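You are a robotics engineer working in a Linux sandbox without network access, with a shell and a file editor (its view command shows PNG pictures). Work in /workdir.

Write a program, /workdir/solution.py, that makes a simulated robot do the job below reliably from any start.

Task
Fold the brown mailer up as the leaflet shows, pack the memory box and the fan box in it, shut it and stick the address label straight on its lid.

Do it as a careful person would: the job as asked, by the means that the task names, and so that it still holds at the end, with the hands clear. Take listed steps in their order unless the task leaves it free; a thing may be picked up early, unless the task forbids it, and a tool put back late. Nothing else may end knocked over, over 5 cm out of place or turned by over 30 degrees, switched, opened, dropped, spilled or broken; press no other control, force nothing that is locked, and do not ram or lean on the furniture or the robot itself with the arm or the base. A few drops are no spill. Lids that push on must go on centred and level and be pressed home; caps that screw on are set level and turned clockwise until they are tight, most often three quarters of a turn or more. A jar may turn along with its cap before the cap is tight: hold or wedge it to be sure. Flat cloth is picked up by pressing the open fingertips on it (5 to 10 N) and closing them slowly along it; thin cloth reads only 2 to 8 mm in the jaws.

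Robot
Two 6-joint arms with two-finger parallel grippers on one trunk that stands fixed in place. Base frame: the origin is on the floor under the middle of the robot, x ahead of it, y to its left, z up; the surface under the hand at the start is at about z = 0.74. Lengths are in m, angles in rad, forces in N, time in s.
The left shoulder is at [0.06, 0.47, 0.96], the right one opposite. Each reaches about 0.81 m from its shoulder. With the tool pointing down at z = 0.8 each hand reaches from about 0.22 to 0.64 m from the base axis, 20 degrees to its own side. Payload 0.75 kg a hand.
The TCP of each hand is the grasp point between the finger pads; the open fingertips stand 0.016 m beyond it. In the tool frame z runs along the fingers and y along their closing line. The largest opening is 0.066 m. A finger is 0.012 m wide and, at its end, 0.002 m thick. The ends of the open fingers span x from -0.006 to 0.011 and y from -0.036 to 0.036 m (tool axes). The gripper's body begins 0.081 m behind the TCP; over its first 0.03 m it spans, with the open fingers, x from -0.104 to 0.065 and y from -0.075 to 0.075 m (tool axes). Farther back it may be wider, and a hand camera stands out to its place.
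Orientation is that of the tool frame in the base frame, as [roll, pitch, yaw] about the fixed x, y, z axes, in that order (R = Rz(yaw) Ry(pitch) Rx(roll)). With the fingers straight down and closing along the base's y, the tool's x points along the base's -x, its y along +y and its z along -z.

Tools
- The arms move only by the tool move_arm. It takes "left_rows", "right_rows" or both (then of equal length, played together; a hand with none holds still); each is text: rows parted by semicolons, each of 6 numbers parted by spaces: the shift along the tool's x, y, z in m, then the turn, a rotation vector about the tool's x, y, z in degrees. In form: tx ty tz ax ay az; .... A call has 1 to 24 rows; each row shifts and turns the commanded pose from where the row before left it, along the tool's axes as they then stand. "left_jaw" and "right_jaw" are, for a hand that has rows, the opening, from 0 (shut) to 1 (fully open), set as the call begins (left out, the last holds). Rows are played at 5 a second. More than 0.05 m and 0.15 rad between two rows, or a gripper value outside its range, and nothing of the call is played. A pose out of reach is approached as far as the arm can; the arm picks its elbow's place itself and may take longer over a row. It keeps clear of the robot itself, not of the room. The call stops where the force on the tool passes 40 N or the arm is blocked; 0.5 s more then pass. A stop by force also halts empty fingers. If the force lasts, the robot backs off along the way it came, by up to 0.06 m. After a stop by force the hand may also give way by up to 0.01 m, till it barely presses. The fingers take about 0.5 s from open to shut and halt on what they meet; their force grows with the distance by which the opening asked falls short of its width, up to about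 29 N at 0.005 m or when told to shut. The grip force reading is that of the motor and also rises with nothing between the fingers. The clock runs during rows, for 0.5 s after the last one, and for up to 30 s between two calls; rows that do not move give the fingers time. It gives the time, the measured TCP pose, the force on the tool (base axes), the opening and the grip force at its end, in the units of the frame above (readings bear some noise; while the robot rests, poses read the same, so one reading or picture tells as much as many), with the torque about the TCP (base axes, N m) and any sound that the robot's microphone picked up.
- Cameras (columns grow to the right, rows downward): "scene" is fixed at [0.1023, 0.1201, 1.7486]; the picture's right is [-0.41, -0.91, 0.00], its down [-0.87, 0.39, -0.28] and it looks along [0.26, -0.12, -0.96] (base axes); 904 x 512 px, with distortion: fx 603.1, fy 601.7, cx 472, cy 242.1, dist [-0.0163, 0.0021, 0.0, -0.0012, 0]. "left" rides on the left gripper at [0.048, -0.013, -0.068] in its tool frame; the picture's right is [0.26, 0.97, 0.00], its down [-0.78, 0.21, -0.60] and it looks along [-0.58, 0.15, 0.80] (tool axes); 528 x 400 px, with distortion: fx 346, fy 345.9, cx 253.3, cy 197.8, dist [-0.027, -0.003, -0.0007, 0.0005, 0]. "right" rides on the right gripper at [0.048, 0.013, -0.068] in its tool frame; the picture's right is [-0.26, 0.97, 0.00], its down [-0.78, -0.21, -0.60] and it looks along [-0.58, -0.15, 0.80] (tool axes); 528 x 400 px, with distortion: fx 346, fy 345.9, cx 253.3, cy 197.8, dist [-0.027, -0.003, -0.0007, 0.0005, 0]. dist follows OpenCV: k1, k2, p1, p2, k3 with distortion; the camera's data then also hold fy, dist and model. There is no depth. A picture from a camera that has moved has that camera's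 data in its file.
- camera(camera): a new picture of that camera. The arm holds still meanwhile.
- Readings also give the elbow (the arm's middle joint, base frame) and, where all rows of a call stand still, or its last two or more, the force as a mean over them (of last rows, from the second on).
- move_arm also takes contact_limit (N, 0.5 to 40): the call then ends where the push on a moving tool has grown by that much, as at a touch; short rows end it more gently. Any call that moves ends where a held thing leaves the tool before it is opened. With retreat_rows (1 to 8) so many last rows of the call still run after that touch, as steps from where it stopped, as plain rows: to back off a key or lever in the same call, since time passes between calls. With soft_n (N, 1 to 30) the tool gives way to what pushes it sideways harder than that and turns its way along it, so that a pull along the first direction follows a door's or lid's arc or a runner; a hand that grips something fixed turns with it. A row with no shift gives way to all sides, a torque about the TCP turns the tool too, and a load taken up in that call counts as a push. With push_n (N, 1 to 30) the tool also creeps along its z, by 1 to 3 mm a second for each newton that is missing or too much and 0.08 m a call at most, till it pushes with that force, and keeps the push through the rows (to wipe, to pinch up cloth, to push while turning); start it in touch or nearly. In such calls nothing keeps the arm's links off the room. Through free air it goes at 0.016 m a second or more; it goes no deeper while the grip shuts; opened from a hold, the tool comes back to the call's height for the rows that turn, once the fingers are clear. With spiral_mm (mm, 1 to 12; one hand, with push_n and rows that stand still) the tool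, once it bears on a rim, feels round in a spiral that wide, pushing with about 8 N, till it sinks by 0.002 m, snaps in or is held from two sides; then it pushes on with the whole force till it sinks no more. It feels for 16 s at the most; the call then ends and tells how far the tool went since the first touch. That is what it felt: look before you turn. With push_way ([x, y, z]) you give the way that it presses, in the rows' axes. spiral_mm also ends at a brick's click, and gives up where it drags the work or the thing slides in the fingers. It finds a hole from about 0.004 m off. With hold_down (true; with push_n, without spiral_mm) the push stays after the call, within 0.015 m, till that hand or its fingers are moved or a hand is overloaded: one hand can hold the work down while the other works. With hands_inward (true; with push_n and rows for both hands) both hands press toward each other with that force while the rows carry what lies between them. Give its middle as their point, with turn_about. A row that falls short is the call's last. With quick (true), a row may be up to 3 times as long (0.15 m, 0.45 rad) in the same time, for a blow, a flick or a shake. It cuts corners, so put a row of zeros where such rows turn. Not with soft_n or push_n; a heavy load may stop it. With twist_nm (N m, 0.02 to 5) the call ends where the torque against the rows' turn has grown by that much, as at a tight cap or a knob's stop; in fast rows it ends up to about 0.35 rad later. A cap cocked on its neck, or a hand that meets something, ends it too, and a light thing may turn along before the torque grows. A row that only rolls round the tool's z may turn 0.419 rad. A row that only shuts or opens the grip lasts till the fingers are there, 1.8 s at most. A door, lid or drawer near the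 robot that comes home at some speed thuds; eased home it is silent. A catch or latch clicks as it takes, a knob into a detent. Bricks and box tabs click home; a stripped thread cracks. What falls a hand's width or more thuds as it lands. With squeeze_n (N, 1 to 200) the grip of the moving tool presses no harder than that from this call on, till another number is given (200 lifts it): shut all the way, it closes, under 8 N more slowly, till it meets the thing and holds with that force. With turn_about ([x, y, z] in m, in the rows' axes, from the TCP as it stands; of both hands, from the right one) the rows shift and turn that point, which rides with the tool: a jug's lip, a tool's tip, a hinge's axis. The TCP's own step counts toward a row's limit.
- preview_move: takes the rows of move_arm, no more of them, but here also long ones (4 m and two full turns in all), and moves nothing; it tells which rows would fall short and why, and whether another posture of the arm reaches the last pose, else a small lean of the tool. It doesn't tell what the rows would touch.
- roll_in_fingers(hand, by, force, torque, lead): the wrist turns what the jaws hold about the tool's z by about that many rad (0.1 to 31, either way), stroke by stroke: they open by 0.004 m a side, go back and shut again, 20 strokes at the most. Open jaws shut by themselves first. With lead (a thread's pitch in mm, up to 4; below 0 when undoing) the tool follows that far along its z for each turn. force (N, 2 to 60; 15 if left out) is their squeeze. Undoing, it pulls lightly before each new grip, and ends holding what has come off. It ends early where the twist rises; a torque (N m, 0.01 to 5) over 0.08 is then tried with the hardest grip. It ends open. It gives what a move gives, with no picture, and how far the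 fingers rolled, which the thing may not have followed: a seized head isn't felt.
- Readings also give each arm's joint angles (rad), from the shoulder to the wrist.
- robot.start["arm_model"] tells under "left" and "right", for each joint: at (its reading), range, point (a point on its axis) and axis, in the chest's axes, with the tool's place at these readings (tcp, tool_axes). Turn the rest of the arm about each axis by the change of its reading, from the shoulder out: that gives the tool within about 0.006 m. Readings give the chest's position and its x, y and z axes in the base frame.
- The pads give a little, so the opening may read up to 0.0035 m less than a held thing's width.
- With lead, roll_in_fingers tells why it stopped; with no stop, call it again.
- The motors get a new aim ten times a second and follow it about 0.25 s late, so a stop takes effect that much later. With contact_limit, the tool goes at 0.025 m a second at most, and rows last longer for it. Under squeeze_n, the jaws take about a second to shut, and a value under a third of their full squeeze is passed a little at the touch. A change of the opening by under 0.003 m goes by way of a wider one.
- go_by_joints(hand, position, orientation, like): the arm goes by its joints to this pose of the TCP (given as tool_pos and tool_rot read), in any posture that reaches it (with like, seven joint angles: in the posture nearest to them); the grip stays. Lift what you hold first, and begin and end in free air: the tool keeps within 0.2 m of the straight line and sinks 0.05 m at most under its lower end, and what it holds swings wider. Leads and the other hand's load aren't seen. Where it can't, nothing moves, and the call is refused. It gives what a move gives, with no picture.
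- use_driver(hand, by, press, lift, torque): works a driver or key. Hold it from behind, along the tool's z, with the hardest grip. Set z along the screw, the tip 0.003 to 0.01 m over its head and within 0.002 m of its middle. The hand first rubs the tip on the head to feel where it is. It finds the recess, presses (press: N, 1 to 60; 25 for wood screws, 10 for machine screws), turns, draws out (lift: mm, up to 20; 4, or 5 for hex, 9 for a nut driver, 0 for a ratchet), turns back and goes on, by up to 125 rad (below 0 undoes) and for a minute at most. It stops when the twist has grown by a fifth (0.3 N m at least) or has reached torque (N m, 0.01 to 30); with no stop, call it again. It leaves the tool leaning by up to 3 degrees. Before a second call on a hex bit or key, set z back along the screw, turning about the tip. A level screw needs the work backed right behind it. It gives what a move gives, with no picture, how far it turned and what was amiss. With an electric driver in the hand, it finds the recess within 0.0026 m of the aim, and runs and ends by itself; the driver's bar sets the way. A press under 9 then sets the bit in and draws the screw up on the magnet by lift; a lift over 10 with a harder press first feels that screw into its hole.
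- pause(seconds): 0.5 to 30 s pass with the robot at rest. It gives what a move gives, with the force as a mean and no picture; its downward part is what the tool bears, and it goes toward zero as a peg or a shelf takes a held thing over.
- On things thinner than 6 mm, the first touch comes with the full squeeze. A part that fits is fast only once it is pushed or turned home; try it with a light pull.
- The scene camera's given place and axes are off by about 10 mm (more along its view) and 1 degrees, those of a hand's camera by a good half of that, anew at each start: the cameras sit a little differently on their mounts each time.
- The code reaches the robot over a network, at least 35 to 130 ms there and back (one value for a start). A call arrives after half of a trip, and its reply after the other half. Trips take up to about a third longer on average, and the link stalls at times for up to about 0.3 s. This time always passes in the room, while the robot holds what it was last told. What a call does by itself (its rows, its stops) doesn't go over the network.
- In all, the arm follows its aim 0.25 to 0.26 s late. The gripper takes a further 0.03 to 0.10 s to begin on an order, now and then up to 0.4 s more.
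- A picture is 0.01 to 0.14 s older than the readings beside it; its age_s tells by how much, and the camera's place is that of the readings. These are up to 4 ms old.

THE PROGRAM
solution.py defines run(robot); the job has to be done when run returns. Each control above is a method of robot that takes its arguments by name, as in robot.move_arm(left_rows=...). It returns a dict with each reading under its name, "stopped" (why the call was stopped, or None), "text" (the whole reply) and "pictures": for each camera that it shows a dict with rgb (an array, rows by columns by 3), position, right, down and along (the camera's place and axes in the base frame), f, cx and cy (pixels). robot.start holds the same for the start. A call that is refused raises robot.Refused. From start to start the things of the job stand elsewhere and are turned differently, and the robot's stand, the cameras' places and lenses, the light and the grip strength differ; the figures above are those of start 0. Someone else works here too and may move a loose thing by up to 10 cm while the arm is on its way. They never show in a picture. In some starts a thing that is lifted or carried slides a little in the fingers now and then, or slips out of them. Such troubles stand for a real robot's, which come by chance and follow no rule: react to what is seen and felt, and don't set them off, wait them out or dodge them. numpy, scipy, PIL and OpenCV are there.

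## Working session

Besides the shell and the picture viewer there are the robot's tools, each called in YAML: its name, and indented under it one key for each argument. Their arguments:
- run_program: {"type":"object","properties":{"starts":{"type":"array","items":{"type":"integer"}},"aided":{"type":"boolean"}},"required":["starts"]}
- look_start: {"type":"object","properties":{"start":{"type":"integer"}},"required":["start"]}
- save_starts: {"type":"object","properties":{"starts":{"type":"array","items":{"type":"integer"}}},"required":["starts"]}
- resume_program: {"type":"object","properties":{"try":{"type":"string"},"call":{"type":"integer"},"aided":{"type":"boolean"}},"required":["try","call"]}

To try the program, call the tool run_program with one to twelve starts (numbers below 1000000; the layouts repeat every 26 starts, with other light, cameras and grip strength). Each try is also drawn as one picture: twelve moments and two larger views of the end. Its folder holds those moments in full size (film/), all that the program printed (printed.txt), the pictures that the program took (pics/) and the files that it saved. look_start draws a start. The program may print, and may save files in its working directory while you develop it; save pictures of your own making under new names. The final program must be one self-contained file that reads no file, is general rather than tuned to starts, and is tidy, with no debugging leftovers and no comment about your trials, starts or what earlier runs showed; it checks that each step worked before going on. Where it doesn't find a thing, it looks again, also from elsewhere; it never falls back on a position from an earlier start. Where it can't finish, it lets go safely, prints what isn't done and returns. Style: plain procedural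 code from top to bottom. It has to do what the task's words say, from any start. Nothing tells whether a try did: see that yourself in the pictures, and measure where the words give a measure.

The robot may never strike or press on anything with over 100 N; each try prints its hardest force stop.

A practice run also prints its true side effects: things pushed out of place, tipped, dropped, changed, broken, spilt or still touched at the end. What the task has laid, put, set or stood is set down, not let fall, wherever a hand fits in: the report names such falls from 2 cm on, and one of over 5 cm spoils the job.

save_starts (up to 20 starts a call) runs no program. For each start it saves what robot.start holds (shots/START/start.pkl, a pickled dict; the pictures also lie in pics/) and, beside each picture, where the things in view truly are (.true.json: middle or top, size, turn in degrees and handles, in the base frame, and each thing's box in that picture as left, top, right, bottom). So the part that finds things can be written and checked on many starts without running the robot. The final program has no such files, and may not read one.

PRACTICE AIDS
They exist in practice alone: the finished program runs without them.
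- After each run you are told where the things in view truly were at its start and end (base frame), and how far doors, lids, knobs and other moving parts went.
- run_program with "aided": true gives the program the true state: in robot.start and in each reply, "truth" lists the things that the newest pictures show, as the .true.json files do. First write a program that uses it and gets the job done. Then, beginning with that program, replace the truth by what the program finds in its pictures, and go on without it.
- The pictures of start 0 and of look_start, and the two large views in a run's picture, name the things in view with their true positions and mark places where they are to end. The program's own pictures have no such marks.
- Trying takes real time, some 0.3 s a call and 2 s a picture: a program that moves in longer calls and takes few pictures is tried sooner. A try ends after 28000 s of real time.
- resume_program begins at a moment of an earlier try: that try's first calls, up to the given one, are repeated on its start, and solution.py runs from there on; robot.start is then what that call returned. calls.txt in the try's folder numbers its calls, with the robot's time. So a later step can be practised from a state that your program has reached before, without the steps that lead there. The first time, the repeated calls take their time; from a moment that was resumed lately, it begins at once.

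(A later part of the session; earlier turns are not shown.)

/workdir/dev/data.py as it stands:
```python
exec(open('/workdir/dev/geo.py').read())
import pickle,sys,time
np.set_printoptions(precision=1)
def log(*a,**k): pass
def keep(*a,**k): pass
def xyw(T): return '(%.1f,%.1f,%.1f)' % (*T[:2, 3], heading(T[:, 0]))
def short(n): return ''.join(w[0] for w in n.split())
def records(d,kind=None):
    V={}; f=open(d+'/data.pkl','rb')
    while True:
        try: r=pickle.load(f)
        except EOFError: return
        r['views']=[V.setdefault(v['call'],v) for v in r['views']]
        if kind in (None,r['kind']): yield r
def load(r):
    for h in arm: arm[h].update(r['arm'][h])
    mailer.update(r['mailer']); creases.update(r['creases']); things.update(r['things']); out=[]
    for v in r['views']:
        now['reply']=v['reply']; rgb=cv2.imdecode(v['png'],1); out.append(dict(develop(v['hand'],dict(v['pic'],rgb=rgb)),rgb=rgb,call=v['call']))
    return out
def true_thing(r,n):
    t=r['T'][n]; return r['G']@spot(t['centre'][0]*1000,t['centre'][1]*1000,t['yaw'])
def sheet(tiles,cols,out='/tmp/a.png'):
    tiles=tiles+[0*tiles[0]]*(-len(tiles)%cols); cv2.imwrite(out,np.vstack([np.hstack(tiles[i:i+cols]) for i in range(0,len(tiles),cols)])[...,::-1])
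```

```bash
cd /workdir && cat dev/part_3see.py
```

```text
# ---------------------------------------------------------------- seeing

def project(view, T, points):
    p = apply(T, points)
    return p[:, :2] / np.maximum(p[:, 2:], 8) @ view['lens'][:2, :2] + view['lens'][:2, 2]


def fill(image, pixels, value):
    cv2.fillConvexPoly(image, cv2.convexHull(np.int32(np.rint(16 * pixels))), value, shift=4)


def camera(view, errors=None):
    return true_pose(view['hand'], view['q'], errors) @ mount(view['hand'], errors)


def develop(hand, picture):
    """A picture as warmth (red over blue) and whiteness, both as logarithms, and where no arm hides it."""
    lens = np.array([[picture['f'], 0, picture['cx']], [0, picture['fy'], picture['cy']], [0, 0, 1]])
    rgb = cv2.undistort(np.float32(picture['rgb']), lens, np.array(picture['dist'], float))
    red, _, blue = cv2.split(np.log(cv2.GaussianBlur(rgb, (0, 0), 0.7) + 2))
    view = {'hand': hand, 'lens': lens, 'colour': np.dstack([red - blue, np.minimum(red, blue)]),
            'q': backward(hand, stated_pose(picture) @ inv(arm[hand]['mount']), read_joints(hand))}
    view['brown'] = view['colour'] @ np.float32([1, 0.15])
    seen = np.ones(red.shape, np.uint8)
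    for sign in (1, -1):
        fill(seen, project(view, inv(mount(hand)), (FINGER + (0, width(hand) / 2, 0)) * (1, sign, 1)), 0)
    other = apply(inv(camera(view)), arm_points(OTHER[hand], read_joints(OTHER[hand]), width(OTHER[hand])))
    for pixel, depth in zip(project(view, np.eye(4), other), other[:, 2]):
        if depth > 30:
            cv2.circle(seen, (int(pixel[0]), int(pixel[1])), int(12 * lens[0, 0] / depth), 0, -1)
    margin = 21 if 'brown' in mailer else 41
    view['seen'] = np.float32(cv2.erode(seen, np.ones((margin, margin), np.uint8)))
    return view


TABLE_HALF = (255, 480)

# How things look from above: the height of their top, the likeness that counts as finding them,
# and patches with their warmth and whiteness over those of the table.
LOOKS = {
    'blank': (3, 0, [(outline, 0.5, 0) for *_, outline in PANELS.values()]),
    'table': (0, 0.2, [(oblong(-255, 255, -480, 480), -0.3, 0)]),
    'leaflet': (0, 0.3, [(oblong(-210, 210, 0, 70), 0, 0.4)]),
    'memory box': (17, 0.45, [(oblong(-70, 70, -10, 23), -1.4, -1.2), (oblong(-70, 70, -23, -10), 0, 0.3),
                              (oblong(-62, 26, 1, 12), -0.7, -0.4)]),
    'fan box': (22, 0.47, [(oblong(-47.5, -35, -26, 26), 1.8, -1.5), (oblong(-35, 47.5, -26, 26), 0.1, 0.6)]),
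    'feeder': (75, 0.55, [(oblong(-38, 38, -57, 57), 0, 0.7), (oblong(-26, 26, -46, -24), 0, 0.3)]),
    'label': (0, 0.4, [(oblong(-38, 38, -57, 57), -0.5, 0.7), (oblong(-26, 26, -46, -24), -0.5, 0.3)])}


def contrast(colour, seen):
    def blur(image):
        return cv2.GaussianBlur(image, (0, 0), 2.5)

    seen = np.dstack([seen, seen])
    return np.tanh((colour - blur(colour * seen) / (blur(seen) + 1e-4)) * np.float32([4, 6])) * seen


def match(views, name, near, reach, turns, cell):
    """Slides and turns a thing's look over the views, laid flat around a pose. Gives the likeness and the pose."""
    height, _, patches = LOOKS[name]
    r = int(max(np.hypot(*corner) for outline, *_ in patches for corner in outline) / cell) + 6
    n = r + np.int32(np.broadcast_to(reach, 2) / cell)
    drawing = np.zeros((10 * r + 5, 10 * r + 5, 2), np.float32)
    for outline, *colour in patches:
        fill(drawing, 5 * (np.array(outline) / cell + r) + 2, colour)
    drawing = cv2.resize(drawing, (2 * r + 1,) * 2, interpolation=cv2.INTER_AREA)
    drawing = contrast(drawing, np.ones_like(drawing[..., 0]))
    flat, count = 0, 0
    for view in views:
        warp = view['lens'] @ (inv(camera(view)) @ near @ shift(*-n * cell, height))[:3, [0, 1, 3]]
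        colour, seen = (cv2.warpPerspective(view[key], warp * (cell, cell, 1), 2 * n + 1,
                                            flags=cv2.WARP_INVERSE_MAP + cv2.INTER_LINEAR) for key in ('colour', 'seen'))
        seen = np.float32(seen > 0.99)
        flat, count = flat + contrast(colour, seen), count + seen
    flat /= np.maximum(count, 1)[..., None]
    found = []
    for angle in turns:
        turned = cv2.warpAffine(drawing, cv2.getRotationMatrix2D((r, r), -float(angle), 1), (2 * r + 1,) * 2)
        _, score, _, place = cv2.minMaxLoc(cv2.matchTemplate(flat, turned, cv2.TM_CCORR))
        found.append((score / np.linalg.norm(turned) / np.linalg.norm(drawing), *(np.array(place) + r - n) * cell, angle))
    score, *place = max(found)
    return score, near @ spot(*place)


def search(views, name, near, reach, swing=180):
    score, rough = match(views, name, near, reach, np.arange(-swing, swing + 1, 6), 3)
    return score, match(views, name, rough, 9, np.arange(-6, 6.1, 0.5), 1)[1]


def rim(outline):
    """Points along a panel's edges, with the way that leads out of it."""
    points = []
    for a, b in zip(solid(outline, 0), np.roll(solid(outline, 0), -1, 0)):
        points += [(a + t * unit(b - a), np.cross(unit(b - a), UP)) for t in np.arange(2, np.linalg.norm(b - a) - 1, 4)]
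    return np.array([(p, out) for p, out in points if abs(p[0]) < 233 or not 18 < abs(p[1]) < 41]).transpose(1, 0, 2)


RIMS = {name: rim(outline) for name, (*_, outline) in PANELS.items()}
BLANK = np.vstack([points[::3] for points, _ in RIMS.values()])


def silhouette(view, T, angles):
    mask = np.zeros_like(view['seen'])
    for name in PANELS:
        fill(mask, project(view, T @ panel(angles, name), SLABS[name]), 1)
    return mask


def sample(image, pixels, order=1):
    return map_coordinates(image, [pixels[..., 1], pixels[..., 0]], order=order)


def edges(view, T, angles, reach):
    """Pairs points on the outline of the mailer, at T in the camera's frame, with the strongest edge of card nearby."""
    mask, pairs = silhouette(view, T, angles), []
    steps = np.arange(-reach - 1.5, reach + 1.6, 0.25)
    view['sought'] = 0
    for name, (points, out) in RIMS.items():
        P = T @ panel(angles, name)
        across = (project(view, P, points + np.cross(UP, out)) - project(view, P, points)) @ [[0, -1], [1, 0]]
        across /= np.linalg.norm(across, axis=1)[:, None] + 1e-9
        across, points = np.r_[across, -across], np.r_[points, points]
        upper = ((project(view, P, points + UP) - project(view, P, points)) * across).sum(1) > 0
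        points = points + 3 * UP * upper[:, None]
        pixels = project(view, P, points)[:, None]
        free = ((sample(mask, pixels + across[:, None] * [[2.5], [5]], 0).max(1) == 0)
                & (sample(view['seen'], pixels + across[:, None] * steps[[0, -1], None], 0).min(1) > 0))
        points, across = points[free], across[free]
        lines = pixels[free] + across[:, None] * steps[:, None]
        warmth = np.minimum(sample(view['brown'], lines), mailer.get('brown', np.inf))
        drop = warmth[:, :-12] - warmth[:, 12:] + warmth[:, 3:-9] - warmth[:, 9:-3]
        good = drop.max(1) > 0.2
        pairs.append((name, points[good], across[good], lines[good, 6 + drop[good].argmax(1)]))
        view['sought'] += len(points)
    return pairs


def misfit(view, T, angles, pairs):
    return np.concatenate([((project(view, T @ panel(angles, name), points) - found) * across).sum(1)
                           for name, points, across, found in pairs])


# ---------------------------------------------------------------- choosing where to look from

dice = np.random.default_rng(0)


def gaze(hand, eye, ray, roll):
    """The hand's pose with its camera at eye and the ray in the part of the picture that the fingers leave free."""
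    C = tool(eye, roll, np.degrees(np.arccos(-unit(ray)[2])), heading(ray))
    return C @ turn((1, 0, 0), -8) @ turn((0, 1, 0), 3 * SIDE[hand]) @ inv(mount(hand))


def in_sight(hand, T, points):
    p = apply(inv(T @ mount(hand)), points)
    x, y = (p[:, :2] / np.maximum(p[:, 2:], 1)).T
    return np.mean((np.abs(x) < 0.7) & (np.abs(y) < 0.54) & ((y < -0.22 - 0.25 * SIDE[hand] * x) | (np.abs(x) < 0.27)))


def viewpoints(hand, points, distances, tilt, count):
    """Poses in free air, with their joint angles, from which most of the points can be seen."""
    target, found = (points.min(0) + points.max(0)) / 2, []
    lean, toward = tilt * dice.random(30000) ** 0.6, dice.uniform(0, 360, 30000)
    eyes = target + np.c_[sin(lean) * cos(toward), sin(lean) * sin(toward), cos(lean)] * dice.uniform(*distances, (30000, 1))
    for eye in eyes[np.linalg.norm(eyes - SHOULDER[hand], axis=1) < 660][:3000]:
        T = gaze(hand, eye, target - eye, dice.uniform(0, 360))
        q = joints_for(hand, T, np.array([0, 0, 1.4, 0, 1.4, 0]))
        if slack(q[None]) > 10 and q[4] > 0.3 and q[2] < 2.55 and abs(q[5]) < 2.7 and T[2, 3] > 120:
            found.append((in_sight(hand, T, points) + 0.2 * dice.random(), T, q))
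            if len(found) == 4 * count:
                break
    found.sort(key=lambda entry: -entry[0])
    return list(islice(((T, q) for _, T, q in found if min(clearances(hand, [q]).values()) > 30), count))


def picture(hand):
    wait(0.5)
    return develop(hand, now['robot'].camera(camera=hand)['pictures'][hand])


def view_from(hand, T):
    with suppress(Failed):
        travel(hand, T, 66)
    return picture(hand)


def view_of(hand, points, distances, tilt):
    for lean in (0, 15, 30, 45):
        options = viewpoints(hand, points, np.add(distances, (0, 2 * lean)), tilt + lean, 10)
        if options:
            return view_from(hand, min(options, key=lambda option: span(option[1], arm[hand]['q']))[0])
    raise Failed('the %s hand finds no place to look from' % hand)


# ---------------------------------------------------------------- following the mailer

def shrunk(view):
    """A view at a third of its size, with how much each pixel speaks for card. Brown beyond the table counts little."""
    card = np.clip((view['brown'] - mailer['brown'] + 0.16) / 0.07, -1, 1) * view['seen']
    card, seen = (cv2.blur(image, (3, 3))[::3, ::3].copy() for image in (card, view['seen']))
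    lens, C = view['lens'] / [[3], [3], [1]], inv(things['table']) @ camera(view)
    rays = np.dstack([*np.indices(card.shape)[::-1], np.ones_like(card)]) @ (C[:3, :3] @ np.linalg.inv(lens)).T
    hits = C[:2, 3] + C[2, 3] * rays[..., :2] / np.maximum(-rays[..., 2:], 0.01)
    card[(card > 0) & np.any(np.abs(hits) > TABLE_HALF, axis=2)] *= 0.15
    return {'card': card, 'seen': seen, 'lens': lens, 'inverse': inv(camera(view))}


def swaying():
    """The creases that give at a touch."""
    return ('lid',) if creases['left outer'] > 80 else ('back', 'front')


def state_of(x):
    return mailer['pose'] @ spot(*x[:3]), {name: creases[name] + change for name, change in zip(PANELS, x[3:])}


def changes(loose):
    return np.eye(3 + len(PANELS))[[0, 1, 2] + [3 + list(PANELS).index(name) for name in loose]] * np.r_[
        1, 1, 0.5, np.full(len(PANELS), 1.5)]


def rough_fits(views, loose, far):
    """Changes of the mailer's place and loose creases with which it covers much card in the views."""
    views, moves = [shrunk(view) for view in views], changes(dict.fromkeys([*loose, *swaying()]))
    reluctance = np.array([0.3 if name in loose else 4 for name in PANELS])

    @lru_cache(maxsize=None)
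    def overlap(*x):
        M, angles = state_of(x)
        return sum(np.vdot(silhouette(view, view['inverse'] @ M, angles), view['card'])
                   for view in views) - reluctance @ np.abs(x[3:])

    def best(options):
        return max(options, key=lambda x: overlap(*x))

    def scan(x):
        for name, change in zip(loose, moves[3:]):
            options = [x + change * k for k in range(-96, 97, 6)]
            x = best([x] + [option for option in options if -30 < state_of(option)[1][name] < 125])
        return x

    def climb(x):
        for step in (24, 12, 6, 3):
            for _ in range(8):
                last = x
                for change in step * moves:
                    x = best([x, x + change, x - change])
                if x is last:
                    break
        return x

    still = np.zeros(3 + len(PANELS))
    others = [climb(np.r_[dice.uniform(-90, 90, 2), yaw, still[3:]]) for yaw in (*range(-180, 180, 30), -10, 10) if far]
    others.sort(key=lambda x: abs(x[2]) - overlap(*x))
    return [still, scan(still), *[climb(scan(x)) for x in (climb(scan(still)), climb(still), *others[:3])]]


def fine_fit(views, loose, first):
    """Fits the mailer's outline to the edges nearby; gives the share of it that agrees, the pose and the angles."""
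    spread = np.r_[300, 300, 300, [8 if name in loose else 2 if name in (*swaying(), 'back') else 0.4 for name in PANELS]]
    x, inverses = first, [inv(camera(view)) for view in views]

    def misses(x):
        M, angles = state_of(x)
        return np.concatenate([misfit(view, C @ M, angles, found) for view, C, found in zip(views, inverses, pairs)])

    def residuals(x):
        miss = misses(x)
        return np.r_[miss / (1 + (6 * miss / reach) ** 2) ** 0.25, (x - first) / spread]

    for reach in (9, 7, 5, 3, 2):
        M, angles = state_of(x)
        pairs = [edges(view, C @ M, angles, reach) for view, C in zip(views, inverses)]
        x = least_squares(residuals, x, max_nfev=5).x
    return np.sum(np.abs(misses(x)) < 1.5) / (30 + sum(view['sought'] for view in views)), x


def track(views, loose, far=False):
    fits = [fine_fit(views, loose, np.array(x)) for x in dict.fromkeys(map(tuple, rough_fits(views, loose, far)))]
    agreement, x = max(fits, key=lambda fit: fit[0] - 0.001 * (abs(fit[1][2]) + min(np.abs(fit[1][3:]).sum(), 20)))
    return agreement, *state_of(x)


def telling_views(loose):
    """Two poses, well apart, from which changes of the mailer's place and loose creases alter its outline most."""
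    points = np.vstack([apply(placed(name), SLABS[name]) for name in PANELS])
    distance = 150 + 0.45 * np.linalg.norm(np.ptp(points, axis=0))
    options, gains, rays = viewpoints(L, points, (distance - 80, distance + 20), 45, 30), [], []
    if len(options) < 2:
        raise Failed('there is no place to look at the mailer from')
    for T, _ in options:
        masks = [silhouette(mailer['frame'], inv(T @ mount(L)) @ M, angles) * mailer['frame']['seen']
                 for M, angles in map(state_of, [np.zeros(3 + len(PANELS)), *(6 * changes(loose)), *(-40 * changes(loose)[3:])])]
        gains.append(np.array([np.abs(mask - masks[0]).sum() for mask in masks[1:]]))
        rays.append((T @ mount(L))[:3, 2])

    def worth(pair):
        i, j = pair
        way = span(arm[L]['q'], options[i][1]) + span(options[i][1], options[j][1])
        return np.log(gains[i] + gains[j] + 8).sum() + 3 * min(np.linalg.norm(rays[i] - rays[j]), 0.7) - 0.12 * way

    return [options[i][0] for i in max(permutations(range(len(options)), 2), key=worth)]


def look(*loose):
    """Brings the mailer's pose and creases up to date; the loose ones may be anywhere."""
    views = []
    for enough in (0.72, 0.62, 0.52, 0.42):
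        views = views[-2:] + [view_from(L, T) for T in telling_views(loose)]
        agreement, pose, angles = track(views, loose, len(views) > 2)
        if agreement > enough:
            mailer['pose'] = pose
            creases.update({name: angles[name] for name in (*loose, *swaying(), 'back')})
            return
        loose = list(dict.fromkeys([*loose, *swaying()]))
    raise Failed('the mailer is not seen')


@contextmanager
def attempt(*loose):
    """One try at something. If it goes wrong the hands back off. A look then tells what became of the named panels."""
    now['tries'] -= 1
    if now['tries'] < 0:
        raise Failed('it did not work in several tries')
    try:
        yield
    except Failed as trouble:
        print('Trying again:', trouble)
        back_off(L)
        if 'holding' not in now:
            back_off(R)
    if loose:
        look(*[name for name in loose if name != 'floor'])
```

```bash
cd /workdir && cat dev/tv.py; cat dev/dbg.py; python3 dev/tv.py 071_start132:278 071_start132:294 2>&1 | tail -5
```

```text
# tv.py dir:call ... : draws the tracker's fit
import sys,glob; sys.path.insert(0,'/workdir/dev')
from data import *
tiles=[]
for a in sys.argv[1:]:
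    d,c=a.split(':')
    for r in records(glob.glob('/workdir/runs/'+d)[0],'track'):
        if r['calls']!=int(c): continue
        views=load(r); TA=r['TA']; exec(open('/tmp/fix.py').read()); s,P,A=track(views,r['loose'],len(views)>2); print(s)
        for v in views:
            im=cv2.undistort(v['rgb'],v['lens'],np.array([-0.027,-0.003,-0.0007,0.0005,0])); im=np.uint8(im*(.6+.4*v['seen'][...,None]))
            for n in PANELS: cv2.polylines(im,[np.int32(16*project(v,inv(camera(v))@P@panel(A,n),solid(PANELS[n][3],1.5)))],True,(0,255,0) if n in r['loose'] else (0,90,255),1,shift=4)
            tiles.append(im)
sheet(tiles,4 if len(tiles)>4 else 2)

import pickle, copy, base64, zlib, time, traceback
np.set_printoptions(precision=1, suppress=True, linewidth=250)
MOCK = False; DATA = []; OVERRIDE = False
def log(*a, **k):
    with open('log.txt', 'a') as f: print(*a, file=f, **k)
_print = print
def print(*a, **k): return _print(*a, **k) if k or a[0] == 'FAILED' else log('>>', *a)
def fmt(v): return '(' + ','.join('%.0f' % a for a in v) + ')'
def xyw(T): return '(%.1f,%.1f,%.1f)' % (*T[:2, 3], heading(T[:, 0]))
def short(n): return ''.join(w[0] for w in n.split())
def tell(tag='', hands=(L,)):
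    M = inv(mailer['pose'])
    log(f"  #{now.get('calls',0)} {tag}", *[f"{h[0]}{fmt((M @ where(h))[:3,3])}e{fmt(M[:3,:3] @ (where(h) - aim(h))[:3,3])}F{fmt(M[:3,:3] @ force(h))}w{width(h):.1f}" for h in hands], *news())
def news():
    out = []; told = now.setdefault('told', {})
    if 'T' not in now: return out
    D = inv(mailer['pose']) @ true_thing('brown mailer'); t = now['T']['brown mailer']
    if np.hypot(*D[:2, 3]) > 2.5 or abs(heading(D[:, 0])) > 1.5 or t['tilt'] > 1: out.append('M' + fmt((*D[:2, 3], heading(D[:, 0]))) + 't%d' % t['tilt'])
    for n in PANELS:
        t = now['T'].get('brown mailer ' + TRUE.get(n, n))
        if t and abs(t['now'] - told.get(n, 0)) > 3: told[n] = t['now']; out.append('%s=%.0f' % (short(n), t['now']))
    t = now['T'].get('address label')
    if t and t['centre'][1] > 0: D = inv(true_thing('brown mailer')) @ true_thing('address label'); out.append('label' + xyw(D) + 'z%.0f t%.0f' % (t['centre'][2] * 1000 - 740, t['tilt']))
    return out
def tips(h):
    T = inv(mailer['pose']) @ where(h); return ' tips z %.1f %.1f' % tuple(apply(T, [(0, -width(h) / 2, 0), (0, width(h) / 2, 0)])[:, 2])
def snap(c): return now['robot'].camera(camera=c)
class Counted:
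    def __init__(self, robot): self.robot = robot; self.start = robot.start; self.Refused = robot.Refused
    def __getattr__(self, name):
        def call(**k):
            r = getattr(self.robot, name)(**k); now['calls'] = now.get('calls', 0) + 1; now['clock'] = r.get('clock', now.get('clock'))
            for t in r.get('truth') or []: now.setdefault('T', {})[t['name']] = dict(t, at=now['calls'])
            odd = {a: str(v)[:110] for a, v in r.items() if not a.startswith(('left_', 'right_', 'chest', 'stops so', 'stopped in')) and 'allow a turn' not in a and a not in ('text', 'clock', 'pictures', 'truth') and v}
            if odd and name != 'camera': log('  !!', now['calls'], odd)
            return r
        return call
_develop = develop
def develop(hand, picture):
    v = _develop(hand, picture); v['call'] = now.get('calls'); v['pic'] = {k: x for k, x in picture.items() if k != 'rgb'}
    v['reply'] = {k: x for k, x in now['reply'].items() if k.startswith(('left_', 'right_'))}; now['shots'] = now.get('shots', 0) + 1
    if not MOCK: v['png'] = cv2.imencode('.png', picture['rgb'])[1]
    return v
def keep(kind, views, **k):
    if MOCK: return
    with open('data.pkl', 'ab') as f:
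        pickle.dump(dict(k, kind=kind, views=[{a: v[a] for a in ('hand', 'call', 'pic', 'reply', 'png')} if not v.get('kept') else {'call': v['call']} for v in views], arm=arm, T=now.get('T'), G=now.get('G'), calls=now['calls'],
                         mailer={a: b for a, b in mailer.items() if a != 'frame'}, creases=creases, things=things), f)
    for v in views: v['kept'] = True
def true_thing(n):
    t = now['T'][n]; return now.get('G', np.eye(4)) @ spot(t['centre'][0] * 1000, t['centre'][1] * 1000, t['yaw'])
def gauge():
    if 'T' not in now: return
    A, B = [], []
    for n, (_, p, out, o) in PANELS.items():
        t = now['T'].get('brown mailer ' + TRUE.get(n, n))
        if t and 'ear' not in n and 'wing' not in n: A.append((*p, 0)); B.append(np.array(t['pivot'][:2]) * 1000)
    M = true_thing('brown mailer'); x = least_squares(lambda x: (apply(M @ spot(*x), A)[:, :2] - B).ravel(), np.zeros(3)).x
    now['G'] = mailer['pose'] @ inv(M @ spot(*x)); log('gauge', xyw(inv(M @ spot(*x)) @ mailer['pose']), x)
TRUE = {'front': 'front wall', 'back': 'back wall', 'tuck': 'tuck flap'}
for s in SIDE: TRUE.update({s + ' outer': s + ' outer wall', s + ' inner': s + ' inner wall', s + ' top': s + ' wall top', s + ' wing': s + ' lid wing'})
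TNAME = {'feeder': 'address label', 'label': 'address label', 'leaflet': 'mailer leaflet'}
def seen_thing(name, score, pose, views, near=None):
    n = TNAME.get(name, name); keep('thing', views, name=name, score=score, pose=pose, near=near); t = now.get('T', {}).get(n)
    log(f"  #{now['calls']} seen", name, '%.2f' % score, xyw(pose) if near is None else 'off' + xyw(inv(near) @ pose), *(['err', xyw(inv(true_thing(n) @ shift(0, -96 * (name == 'leaflet'), 0)) @ pose), 'z%.0f t%.0f' % (t['centre'][2] * 1000 - 740, t.get('tilt', 0))] if t else []))
_track = track
def track(views, loose, far=False):
    t0 = time.process_time(); a, P, A = _track(views, loose, far); t0 = time.process_time() - t0; TA = {}; D = None
    if 'T' in now:
        TA = {n: t['now'] for n in PANELS for t in [now['T'].get('brown mailer ' + TRUE.get(n, n))] if t and t['at'] >= views[0]['call']}; M = true_thing('brown mailer'); D = inv(M) @ P
    dull = [s + p for s in SIDE for p in (' top', ' inner') if creases[s + ' top'] > 75]
    keep('track', views, loose=loose, TA=TA, found=(a, P, A))
    bad = D is not None and (np.hypot(*D[:2, 3]) > 5 or abs(heading(D[:, 0])) > 3 or any(abs(TA[n] - A[n]) > 12 for n in TA if n not in dull) or a < .6)
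    log(f"#{now['calls']} look %.2f %.1fs" % (a, t0), 'moved', xyw(inv(mailer['pose']) @ P), *(['err', xyw(D) + 't%d' % now['T']['brown mailer']['tilt']] if D is not None else []),
        *['%s=%.0f' % (short(n), A[n]) + ('/%.0f' % TA[n] if n in TA else '') for n in PANELS if n in loose or n not in dull and (abs(TA.get(n, A[n]) - A[n]) > 4 + 7 * ('ear' in n) or abs(A[n] - creases[n]) > 4)], 'BAD' * bool(bad))
    return (1, M, {**creases, **{n: A[n] for n in loose}, **TA}) if bad and OVERRIDE else (a, P, A)
_play = play
def play(joints, *a, **k):
    for h, Q in joints.items():
        for q in Q:
            if not allowed(q): log('NOT ALLOWED', h, true_pose(h, q)[:3, 3], np.degrees(q)); break
    return _play(joints, *a, **k)
_travel = travel
def travel(hand, T, *a, **k):
    try: return _travel(hand, T, *a, **k)
    except Failed as e:
        q0, q1 = arm[hand]['q'], posture(hand, T); log('NOWAY', e, np.degrees(q0).round(), np.degrees(q1).round(), [{n: round(float(v)) for n, v in clearances(hand, [q]).items() if v < 25} for q in (q0, q1)]); raise
def mark(name):
    now.setdefault('marks', []).append(name); wait(0.5)
    pickle.dump((arm, {k: v for k, v in now.items() if k not in ('robot',)}, mailer, creases, things, obstacles), open(f'state_{name}.pkl', 'wb')); log('MARK', name, now['calls'], 'clock %.0f cpu %.0f pics' % (now['clock'], time.process_time()), now.get('shots'))
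def run(robot):
    if robot.start['clock'] < 5: begin(Counted(robot))
    else:
        now.update(robot=Counted(robot), clicks=0)
        a, n, *rest = min((pickle.loads(zlib.decompress(base64.b64decode(s))) for s in STATE), key=lambda s: abs(s[1]['clock'] - robot.start['clock']))
        for h in arm: arm[h].update(a[h])
        now.update(n)
        for d, e in zip((mailer, creases, things, obstacles), rest): d.update(e)
        if 'warmth' in mailer: mailer['brown'] = np.float32(mailer['warmth'] + .15 * (4.3 if mailer.pop('warmth') > .5 else 4.7)); creases.update({k: 0. for k in creases if abs(creases[k]) < 6})
    for step, _ in STEPS:
        if step.__name__ in now.get('marks', []): continue
        now['tries'] = {'fold_left_side': 6, 'fold_right_side': 6, 'fold_front': 7, 'fold_right_wing': 4}.get(step.__name__, 10)
        try: step()
        except Exception:
            log(''.join(traceback.format_exc().splitlines(True)[3:])[-1500:])
            if MOCK: raise
            print('FAILED', step.__name__)
            snap('scene'); return
        if step.__name__ == 'find_mailer': gauge(); log(*[arm[h]['errors'] / SPREAD for h in arm], mailer['brown'])
        mark(step.__name__)
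        if step.__name__ == LAST: break
0.7846410684474123
0.8464467005076142
```

View /tmp/a.png

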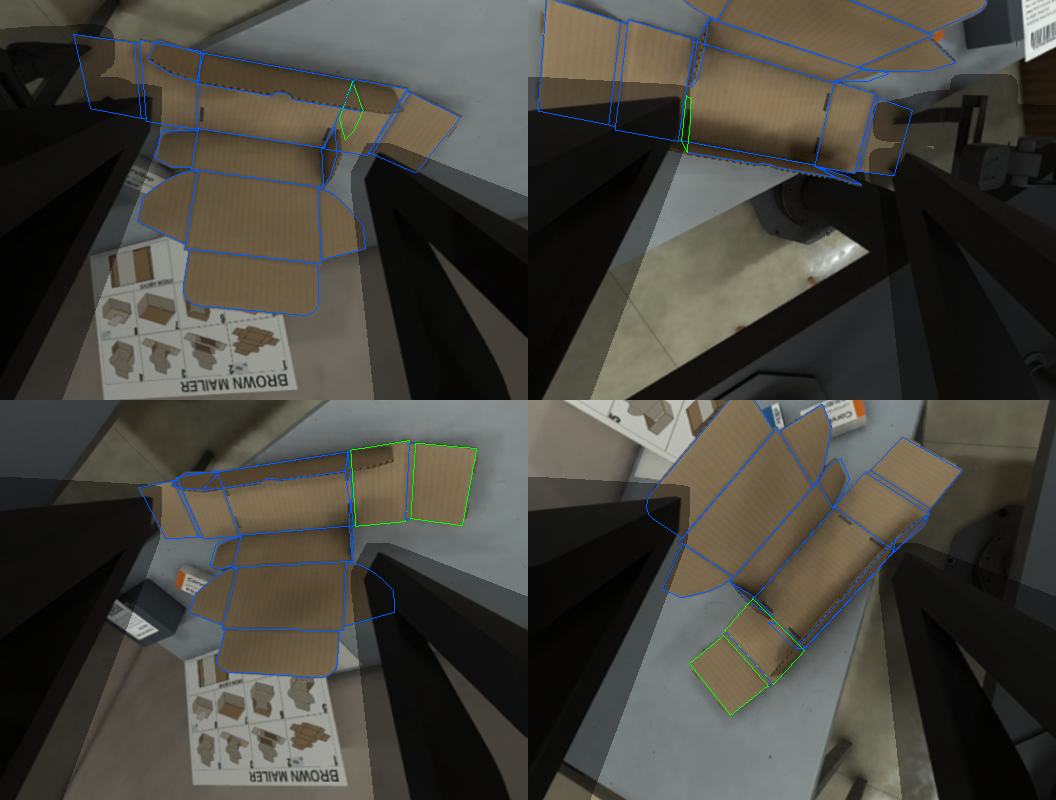

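```bash
cd /workdir && grep -h -B2 "left front ear l" runs/071*/log.txt runs/068*/log.txt | grep -v "^--" | grep -v held | cut -c1-150 | head -50
```

```text
#255 look 0.78 1.5s moved (-0.1,-1.4,0.5) err (-0.2,0.1,-0.5)t0 f=87/86 lfe=-8/-9 
  #266 left front ear l(-60,-30,17)e(-4,-1,-2)F(3,-7,3)w0.0 M(1,30,-7)t1 f=98 lfe=3
#232 look 0.88 1.0s moved (-0.8,-1.4,1.2) err (0.3,-0.0,-0.2)t0 lfe=-7/-6 
  #241 left front ear l(-58,-30,18)e(-2,-1,-1)F(4,-5,4)w0.0 f=79 lfe=144
#342 look 0.84 0.9s moved (-1.3,-1.2,1.7) err (-0.2,-0.3,0.2)t0 lfe=-8/-8 
  #351 left front ear l(-58,-29,18)e(-2,1,-1)F(2,-5,4)w0.0 f=80 lfe=142
#249 look 0.86 1.4s moved (1.4,1.7,0.5) err (0.1,0.3,0.5)t0 lfe=-10/-10 
  #257 left front ear l(-59,-28,18)e(-3,2,-1)F(2,-4,3)w0.0 f=81 lfe=139
#240 look 0.89 0.9s moved (2.0,-1.5,0.4) err (-0.2,-0.5,-0.2)t0 lfe=-8/-8 
  #250 left front ear l(-59,-28,18)e(-3,1,-1)F(3,-5,3)w0.3 f=80 lfe=139
#304 look 0.84 0.9s moved (0.6,-2.9,0.3) err (-0.4,-0.3,-0.2)t0 f=87/86 lfe=-11/-11 
  #314 left front ear l(-59,-29,18)e(-3,1,-1)F(2,-4,2)w0.0 M(3,0,0)t0 f=80 lfe=141
#284 look 0.88 1.3s moved (4.8,0.8,-0.8) err (-0.2,0.1,0.2)t0 f=87/86 lfe=-10 
  #295 left front ear l(-57,-28,17)e(-1,2,-2)F(2,-5,3)w0.2 M(4,-0,-0)t0 f=81 lfe=139
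#259 look 0.80 1.5s moved (3.3,-2.3,-0.4) err (-0.1,-0.4,0.0)t0 f=86/86 lfe=-8/-9 
  #269 left front ear l(-58,-29,18)e(-2,0,-1)F(3,-5,3)w0.0 f=80 lfe=142
#276 look 0.90 0.9s moved (3.2,0.4,1.2) err (0.0,-0.0,0.1)t0 lfe=-9/-9 
  #285 left front ear l(-61,-28,17)e(-5,1,-2)F(1,-5,3)w0.0 f=80 lfe=139
#275 look 0.88 1.0s moved (-0.2,-2.5,1.1) err (-0.6,-0.7,0.4)t0 f=87/86 lfe=-7/-7 
  #283 left front ear l(-58,-29,17)e(-2,1,-2)F(3,-4,3)w0.0 M(3,1,-0)t0 f=80 lfe=141
#240 look 0.89 1.5s moved (2.0,-1.5,0.3) err (-0.3,0.4,-0.4)t0 f=87/86 lfe=-8/-8 
  #250 left front ear l(-58,-28,17)e(-2,1,-2)F(2,-5,3)w0.0 f=81 lfe=140
#304 look 0.81 1.3s moved (5.1,1.0,-0.1) err (0.6,0.2,-0.4)t0 lfe=-4/-4 
  #315 left front ear l(-58,-28,18)e(-2,1,-1)F(2,-4,2)w0.2 f=79 lfe=139
#252 look 0.78 1.0s moved (0.0,-2.1,0.7) err (-0.4,0.4,0.4)t0 f=85/86 lfe=-7/-8 
  #263 left front ear l(-58,-29,17)e(-2,1,-2)F(3,-5,4)w0.0 f=80 lfe=142
#358 look 0.84 0.9s moved (-1.1,-0.7,-0.2) err (-1.3,0.4,-0.3)t0 lfe=-3/-4 
  #369 left front ear l(-58,-28,18)e(-2,1,-1)F(3,-5,3)w0.0 M(2,1,-1)t0 f=78 lfe=140
#371 look 0.85 0.8s moved (1.5,-3.0,0.1) err (-0.1,0.1,-0.6)t0 lfe=-9/-9 
  #380 left front ear l(-58,-28,17)e(-2,2,-2)F(3,-6,4)w0.1 f=81 lfe=142
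#238 look 0.88 1.3s moved (3.0,-1.0,0.4) err (0.5,-0.7,-0.4)t0 f=87/86 lfe=-7/-7 
  #249 left front ear l(-58,-29,18)e(-2,1,-1)F(3,-5,4)w0.1 f=80 lfe=141
#239 look 0.89 1.3s moved (-2.6,0.2,1.5) err (-0.1,-0.6,-0.5)t0 f=84/86 lfe=-7/-8 
  #250 left front ear l(-58,-29,18)e(-2,0,-1)F(2,-4,3)w0.0 M(3,-0,0)t0 f=79 lfe=140
#357 look 0.93 1.2s moved (1.9,-0.7,0.6) err (-0.2,0.3,0.3)t0 lfe=-9/-8 
  #367 left front ear l(-59,-29,18)e(-3,1,-1)F(3,-5,2)w0.0 f=80 lfe=139
#236 look 0.92 1.4s moved (3.0,-0.0,0.2) err (0.0,-0.2,0.1)t0 lfe=-9/-9 
  #247 left front ear l(-58,-29,19)e(-2,1,0)F(2,-6,3)w0.1 f=79 lfe=141
#415 look 0.87 1.3s moved (0.5,-2.7,0.3) err (1.2,0.7,0.1)t0 f=86/86 lfe=-6/-6 
  #424 left front ear l(-58,-29,18)e(-2,1,-1)F(1,-4,2)w0.0 f=80 lfe=142
#277 look 0.83 1.5s moved (4.2,-0.8,-0.1) err (-0.8,0.0,-0.1)t0 f=87/86 lfe=-7/-8 
  #285 left front ear l(-57,-30,17)e(-1,-0,-2)F(3,-6,4)w0.0 M(4,0,0)t0 f=79 lfe=142
#266 look 0.89 0.9s moved (1.1,-2.3,0.4) err (-0.4,0.1,0.0)t0 lfe=-7/-8 
  #277 left front ear l(-58,-29,18)e(-2,0,-1)F(2,-5,3)w0.2 f=80 lfe=142
#265 look 0.81 1.5s moved (-0.3,-1.9,-0.4) err (-1.0,0.7,0.1)t0 f=87/86 lfe=-7/-7 
  #276 left front ear l(-58,-29,18)e(-2,0,-1)F(3,-4,4)w0.2 M(3,0,-0)t0 f=80 lfe=140
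```

```bash
cd /workdir && sed -n '/MARK make_room/,$p' runs/071_start155/log.txt | cut -c1-230 | head -75
```

```text
MARK make_room 92 clock 159 cpu 12 pics 24
#105 look 0.95 1.5s moved (-1.4,1.0,-0.6) err (0.5,-0.2,-0.3)t0 f=-0/0 
  #108 ground tips z -0.0 7.3 l(-35,-96,4)e(-0,1,3)F(-2,-1,13)w66.0
  #112 slid tips z 0.1 6.0 l(-35,-96,3)e(0,-6,0)F(-2,-10,10)w66.0
  #115 there tips z 1.6 8.3 l(-35,-86,5)e(-0,1,-1)F(2,5,-5)w66.0 M(-1,7,-1)t0
  #117 pressed tips z -0.1 3.0 l(-36,-87,1)e(-1,3,-0)F(3,1,22)w66.1 M(-1,8,-1)t0
  #120 pinched -1.0 tips z 1.0 2.7 l(-35,-84,2)e(-0,5,1)F(-3,-9,24)w62.5 M(-1,8,-1)t0
  #121 raised l(-36,-71,24)e(-1,5,-6)F(-2,-5,10)w48.6 M(-1,8,-1)t0
#130 look 0.95 1.0s moved (-0.0,9.4,-0.8) err (0.3,0.2,-0.2)t0 f=-1/0 
  #136 ground tips z 0.4 7.3 l(-34,-98,4)e(-1,0,2)F(-4,-5,11)w66.0
  #140 slid tips z 0.2 6.4 l(-33,-93,3)e(0,-3,-1)F(-2,-8,6)w66.0
  #143 there tips z 1.3 8.0 l(-35,-88,5)e(-1,2,-1)F(1,4,-3)w66.0 M(-1,4,-1)t0
  #145 pressed tips z -0.1 2.8 l(-37,-87,1)e(-2,2,-0)F(2,-4,24)w65.5 M(-1,4,-1)t0
  #147 pinched -1.6 tips z 0.6 2.6 l(-36,-87,2)e(-1,3,0)F(-0,-9,22)w65.3 M(-1,5,-1)t0
  #148 raised l(-37,-70,23)e(-2,5,-7)F(-2,-5,8)w49.5 M(-1,5,-1)t0 f=11
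#158 look 0.95 1.3s moved (-0.3,7.6,-0.5) err (-0.2,-0.3,0.4)t0 f=10/11 
  #161 ground tips z 0.2 7.2 l(-35,-97,4)e(0,1,3)F(-1,-1,13)w66.2
  #165 slid tips z 0.3 5.9 l(-34,-95,3)e(1,-6,-0)F(-3,-11,10)w66.0
  #168 there tips z 2.9 9.6 l(-35,-88,6)e(-0,1,0)F(2,5,-4)w66.0
  #170 pressed tips z -0.1 2.8 l(-37,-87,1)e(-2,2,-0)F(2,-2,22)w65.9
  #172 pinched -1.6 tips z 0.7 2.7 l(-37,-87,2)e(-2,3,0)F(-2,-11,22)w65.5
  #173 raised l(-37,-73,29)e(-2,2,-1)F(-5,-11,18)w62.2 M(-0,3,-0)t0 f=66
#184 look 0.95 1.3s moved (1.2,5.7,-0.1) err (0.6,0.3,0.3)t0 f=35/35 
grasp 7.821464159862525 25 0 (453.6,226.1,-96.8)
  #187 caught l(-34,-76,45)e(1,0,1)F(0,-1,-4)w2.0 M(2,-2,-0)t3 f=61
  #190 crease l(-33,-15,30)e(2,0,6)F(-3,-11,11)w3.4 M(2,10,-0)t2 f=141 lfe=-6 rfe=-5
#201 look 0.92 0.5s moved (-0.3,1.7,-0.2) err (0.4,0.3,-0.1)t0 f=85/85 
MARK fold_front 202 clock 368 cpu 30 pics 34
  #208 ground tips z 6.4 -0.3 l(-209,2,3)e(1,1,2)F(2,-7,6)w65.4 f=85
  #212 slid tips z 9.0 2.1 l(-201,4,6)e(1,4,2)F(-2,5,-4)w65.5
  #215 slid tips z 6.5 -0.3 l(-208,4,3)e(-7,4,2)F(-5,4,3)w65.8
  #218 there tips z 7.7 1.0 l(-199,-1,4)e(1,1,2)F(1,-1,-2)w65.7 M(5,-0,0)t0
  #220 pressed tips z 2.5 -0.5 l(-193,-0,1)e(6,-0,-0)F(-6,-1,20)w66.1 M(8,1,1)t0
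  #223 pinched -1.0 tips z 2.2 0.2 l(-193,-0,1)e(6,-0,1)F(-8,0,26)w65.4 M(8,1,1)t0
  #224 raised l(-178,-1,29)e(7,-1,0)F(-1,-5,20)w63.1 M(10,6,2)t0 li=54
#233 look 0.93 1.3s moved (9.0,6.0,2.1) err (0.5,0.2,-0.0)t0 b=0/-0 li=25/27 
  #236 caught l(-191,-14,40)e(-0,1,1)F(-3,3,-5)w2.1 M(-3,-2,-1)t1 lo=4 lt=6 li=45
  #238 pitched l(-191,77,84)e(0,2,2)F(2,-9,4)w1.8 M(-2,45,-2)t74 b=68 l=6
  #246 held r(205,-6,4)e(2,-3,-5)F(-11,6,14)w66.0 b=30 l=0
#254 look 0.87 1.3s moved (-0.1,0.2,-0.3) err (0.7,-0.2,-0.2)t0 b=30/30 li=28 
  #258 back l(-49,17,42)e(1,9,6)F(-0,7,10)w0.1 r(207,-5,4)e(4,-3,-5)F(-5,1,18)w66.0 M(1,5,-2)t0 b=142 lbe=-9 lo=0 lt=1 li=28 rbe=-9
#270 look 0.68 0.9s moved (0.2,-0.2,0.3) err (-0.2,1.6,0.1)t0 b=86/84 li=29 
#276 look 0.77 7.5s moved (-0.1,-0.7,0.3) err (-0.4,1.1,0.1)t0 f=85/84 b=86/84 li=29 
MARK fold_back 277 clock 526 cpu 43 pics 42
  #280 left back ear l(-58,31,20)e(-2,1,1)F(-2,5,-4)w0.0 M(0,-1,-0)t2 b=77 lbe=145 rbe=-6
#289 look 0.83 1.0s moved (0.2,-0.8,-0.1) err (-0.2,0.3,-0.1)t0 b=78/77 lbe=90/86 
#304 look 0.81 1.3s moved (5.1,1.0,-0.1) err (0.6,0.2,-0.4)t0 lfe=-4/-4 
  #311 held r(205,-2,4)e(3,2,-6)F(-6,-0,14)w66.0 lbe=86
  #315 left front ear l(-58,-28,18)e(-2,1,-1)F(2,-4,2)w0.2 f=79 lfe=139
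#326 look 0.81 0.9s moved (2.3,0.2,-0.2) err (-0.2,-0.3,-0.5)t0 f=80/79 lfe=90 
MARK fold_left_ears 327 clock 645 cpu 48 pics 48
  #337 caught l(-190,-13,39)e(1,2,-0)F(-5,7,-6)w1.9 f=85 b=84 lfe=82 lo=3 lt=6 li=45
  #339 swung l(-65,-16,110)e(-6,-1,0)F(-3,-4,3)w1.9 lfe=90 lbe=90 lo=90 li=33
  #343 left l(-121,-35,142)e(1,-1,-2)F(-3,5,-2)w24.0 lfe=82 lbe=86 lo=50 lt=1 li=28
#349 look 0.85 0.8s moved (0.3,-0.0,0.1) err (0.1,-0.3,-0.4)t0 f=83/83 lo=50 li=27/28 
  #353 deep l(-116,-38,68)e(-3,-0,1)F(-5,4,-1)w2.3 lfe=85 lo=71 lt=6 li=13
  #354 curled l(-116,-38,67)e(-1,0,2)F(0,-2,6)w2.6 f=81 lt=52 li=17
  #358 left l(-128,-64,135)e(2,-1,-2)F(-0,-0,-4)w36.4 lfe=82 lo=49 lt=28 li=22
#364 look 0.82 1.5s moved (0.0,0.4,-0.1) err (0.2,0.1,0.5)t0 lo=47 li=23 
  #367 upright l(-96,1,85)e(8,1,-1)F(-2,2,-3)w38.0 lfe=90 lbe=90 lo=90 lt=33 li=29
  #368 top l(-94,1,66)e(3,1,2)F(2,-0,9)w38.4 lt=61 li=67
  !! 370 {'stopped': 'stopped in row 4 (left hand): the held thing left the tool; the commanded pose is now the measured one'}
  #371 narrow l(-85,4,51)e(0,4,5)F(1,-1,4)w18.9 lt=70 li=87
  #373 forked l(-77,5,27)e(0,5,6)F(1,1,4)w38.1 lt=66
  #375 pinched l(-88,3,27)e(2,3,4)F(5,-6,1)w8.2 li=112
  #377 drawn l(-88,4,20)e(3,4,7)F(2,2,18)w8.4
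  #379 pinched l(-88,3,29)e(2,3,5)F(1,-1,0)w8.4 li=116
  #381 drawn l(-89,3,19)e(3,3,6)F(3,-4,19)w8.6
#390 look 0.84 1.3s moved (0.7,0.9,-0.3) err (-0.0,0.4,0.2)t0 lo=50 li=53 
  #393 again l(-88,4,69)e(-8,4,8)F(-4,2,6)w37.8 f=92 lfe=142 lo=79 lt=41 li=72
  !! 395 {'stopped': 'stopped in row 8 (left hand): the force on the tool passed its limit at 41 N (the readings are from after the '}
>> Trying again: stopped in row 8 (left hand): the force on the tool passed its limit at 41 N (the readings are from after the stop); the commanded pose is now the measured one
#404 look 0.73 0.8s moved (-0.8,1.0,-0.3) err (-0.3,0.6,-0.0)t0 f=86/85 lo=51 li=50/69 BAD
  #405 held r(208,-3,4)e(2,0,-0)F(-5,-1,11)w66.0 M(3,-1,0)t0 f=85 lfe=83 lbe=86 lo=68 lt=37 li=69
  #407 again l(-89,4,70)e(-9,4,9)F(-5,4,5)w37.7 M(3,-1,0)t0 lfe=87 lbe=136 lo=75 lt=42 li=73
```

```bash
cd /workdir && sed -n '/#407/,$p' runs/071_start155/log.txt | cut -c1-200 | head -22; for d in runs/071* runs/068*; do echo -n "${d#runs/} "; sed -n '/MARK fold_left_ears/,/MARK fold_left_side/p' $d/log.txt | awk '/caught/{for(i=1;i<=NF;i++) if($i~/^(f|b)=/) printf "%s ",$i} /drawn/{printf "drawn "} /click/{printf "click "} /home/{printf "home "} /again/{printf "again "}'; echo -n " | R: "; sed -n '/MARK fold_right_ears/,/MARK fold_right_side/p' $d/log.txt | awk '/drawn/{printf "drawn "} /click/{printf "click "} /home/{printf "home "} /again/{printf "again "}'; echo -n " | "; grep -h " back l" $d/log.txt | grep -o "F([^)]*)\| b=[0-9]*" | tr '\n' ' '; echo; done
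```

```text
  #407 again l(-89,4,70)e(-9,4,9)F(-5,4,5)w37.7 M(3,-1,0)t0 lfe=87 lbe=136 lo=75 lt=42 li=73
  !! 409 {'stopped': 'stopped in row 8 (left hand): the force on the tool passed its limit at 40 N (the readings are from after the '}
>> Trying again: stopped in row 8 (left hand): the force on the tool passed its limit at 40 N (the readings are from after the stop); the commanded pose is now the measured one
#418 look 0.86 1.8s moved (2.4,0.3,-0.2) err (-1.0,0.1,-0.2)t0 lo=50 li=52 
  #419 held r(208,-2,4)e(3,0,-1)F(-4,-0,11)w66.0 M(4,-1,0)t0 lfe=83 lbe=86 lo=65 lt=37 li=69
  #422 again l(-85,3,69)e(-5,3,8)F(-3,4,4)w37.7 M(4,-1,0)t0 f=92 lfe=132 lbe=98 lo=78 lt=42 li=73
  !! 424 {'stopped': 'stopped in row 8 (left hand): the force on the tool passed its limit at 42 N (the readings are from after the '}
>> Trying again: stopped in row 8 (left hand): the force on the tool passed its limit at 42 N (the readings are from after the stop); the commanded pose is now the measured one
#433 look 0.83 1.8s moved (4.5,1.7,-0.2) err (-0.4,0.5,-0.4)t0 lo=48 li=50 
         ~~~~^^
  File "solution.py", line 1770, in fold_left_side
    with attempt('left outer', 'left inner'):
         ~~~~~~~^^^^^^^^^^^^^^^^^^^^^^^^^^^^
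    return next(self.gen)
  File "solution.py", line 964, in attempt
    raise Failed('it did not work in several tries')
<run_path>.Failed: it did not work in several tries

071_start132 b=89  | R:  | F(-6,-12,30) F(-6,3,18)  b=145 
071_start133 f=86 b=89 drawn click drawn  | R: drawn click drawn  | F(-5,-5,24) F(-7,3,17)  b=145 
071_start134 f=86 b=88 click drawn  | R: click drawn  | F(-5,-3,21) F(-4,3,19)  b=144 
071_start135 f=87 b=90 click drawn  | R: click drawn  | F(-6,-5,22) F(-2,3,19)  b=145 
071_start138 f=86 b=90 drawn click drawn  | R: click drawn  | F(-7,-10,27) F(-4,3,17)  b=145 
071_start139 f=88 b=85 click drawn  | R: click drawn  | F(0,5,11) F(-4,1,17)  b=142 
071_start146 f=87 b=90 click drawn  | R: click drawn  | F(-6,-8,27) F(-6,4,19)  b=145 
071_start147 f=87 b=90 click drawn  | R: click drawn  | F(-7,-6,27) F(-7,2,19)  b=145 
071_start150 f=87 b=88 click drawn  | R: click drawn  | F(-5,-2,20) F(-5,3,18)  b=144 
071_start152 f=86 b=90 click drawn  | R: click drawn  | F(-7,-5,24) F(-7,2,20)  b=146 
071_start153 f=86 b=90 click drawn  | R: click drawn  | F(-5,-6,27) F(-4,2,20)  b=146 
071_start155 f=85 b=84 drawn drawn again again again again again again  | R:  | F(-0,7,10) F(-5,1,18)  b=142 
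068_start106 f=86 b=90 click drawn  | R: click drawn  | F(-5,-7,25) F(-3,2,19)  b=145 
068_start110 f=85 b=89 drawn drawn click  | R: click drawn  | F(-5,-5,25) F(-5,3,18)  b=145 
068_start112 f=87 b=86 drawn click drawn  | R: drawn click drawn  | F(-2,4,12) F(-0,1,19)  b=144 
068_start79 f=86 b=90 click drawn  | R: click drawn  | F(-6,-3,24) F(-3,3,20)  b=145 
068_start83  | R:  | 
068_start85 f=86 b=90 click drawn  | R: click drawn  | F(-5,-7,29) F(-1,0,18)  b=145 
068_start91 f=87 b=88 click drawn  | R: click drawn  | F(-6,-5,24) F(-5,1,19)  b=145 
068_start92 f=87 b=89 click drawn  | R: click drawn  | F(-6,-6,25) F(2,-1,18)  b=145 
068_start93 f=86 b=90 click drawn  | R: click drawn  | F(-5,-6,26) F(-8,3,18)  b=146 
068_start94 f=86 b=90 click drawn  | R: click drawn  | F(-6,-7,26) F(-6,2,18)  b=145 
068_start96 f=86 b=89 drawn click drawn  | R: click drawn  | F(-7,-4,23) F(-4,2,19)  b=145 
068_start97 f=86 b=90 click drawn  | R: click drawn  | F(-7,-6,25) F(-6,4,19)  b=145 
```

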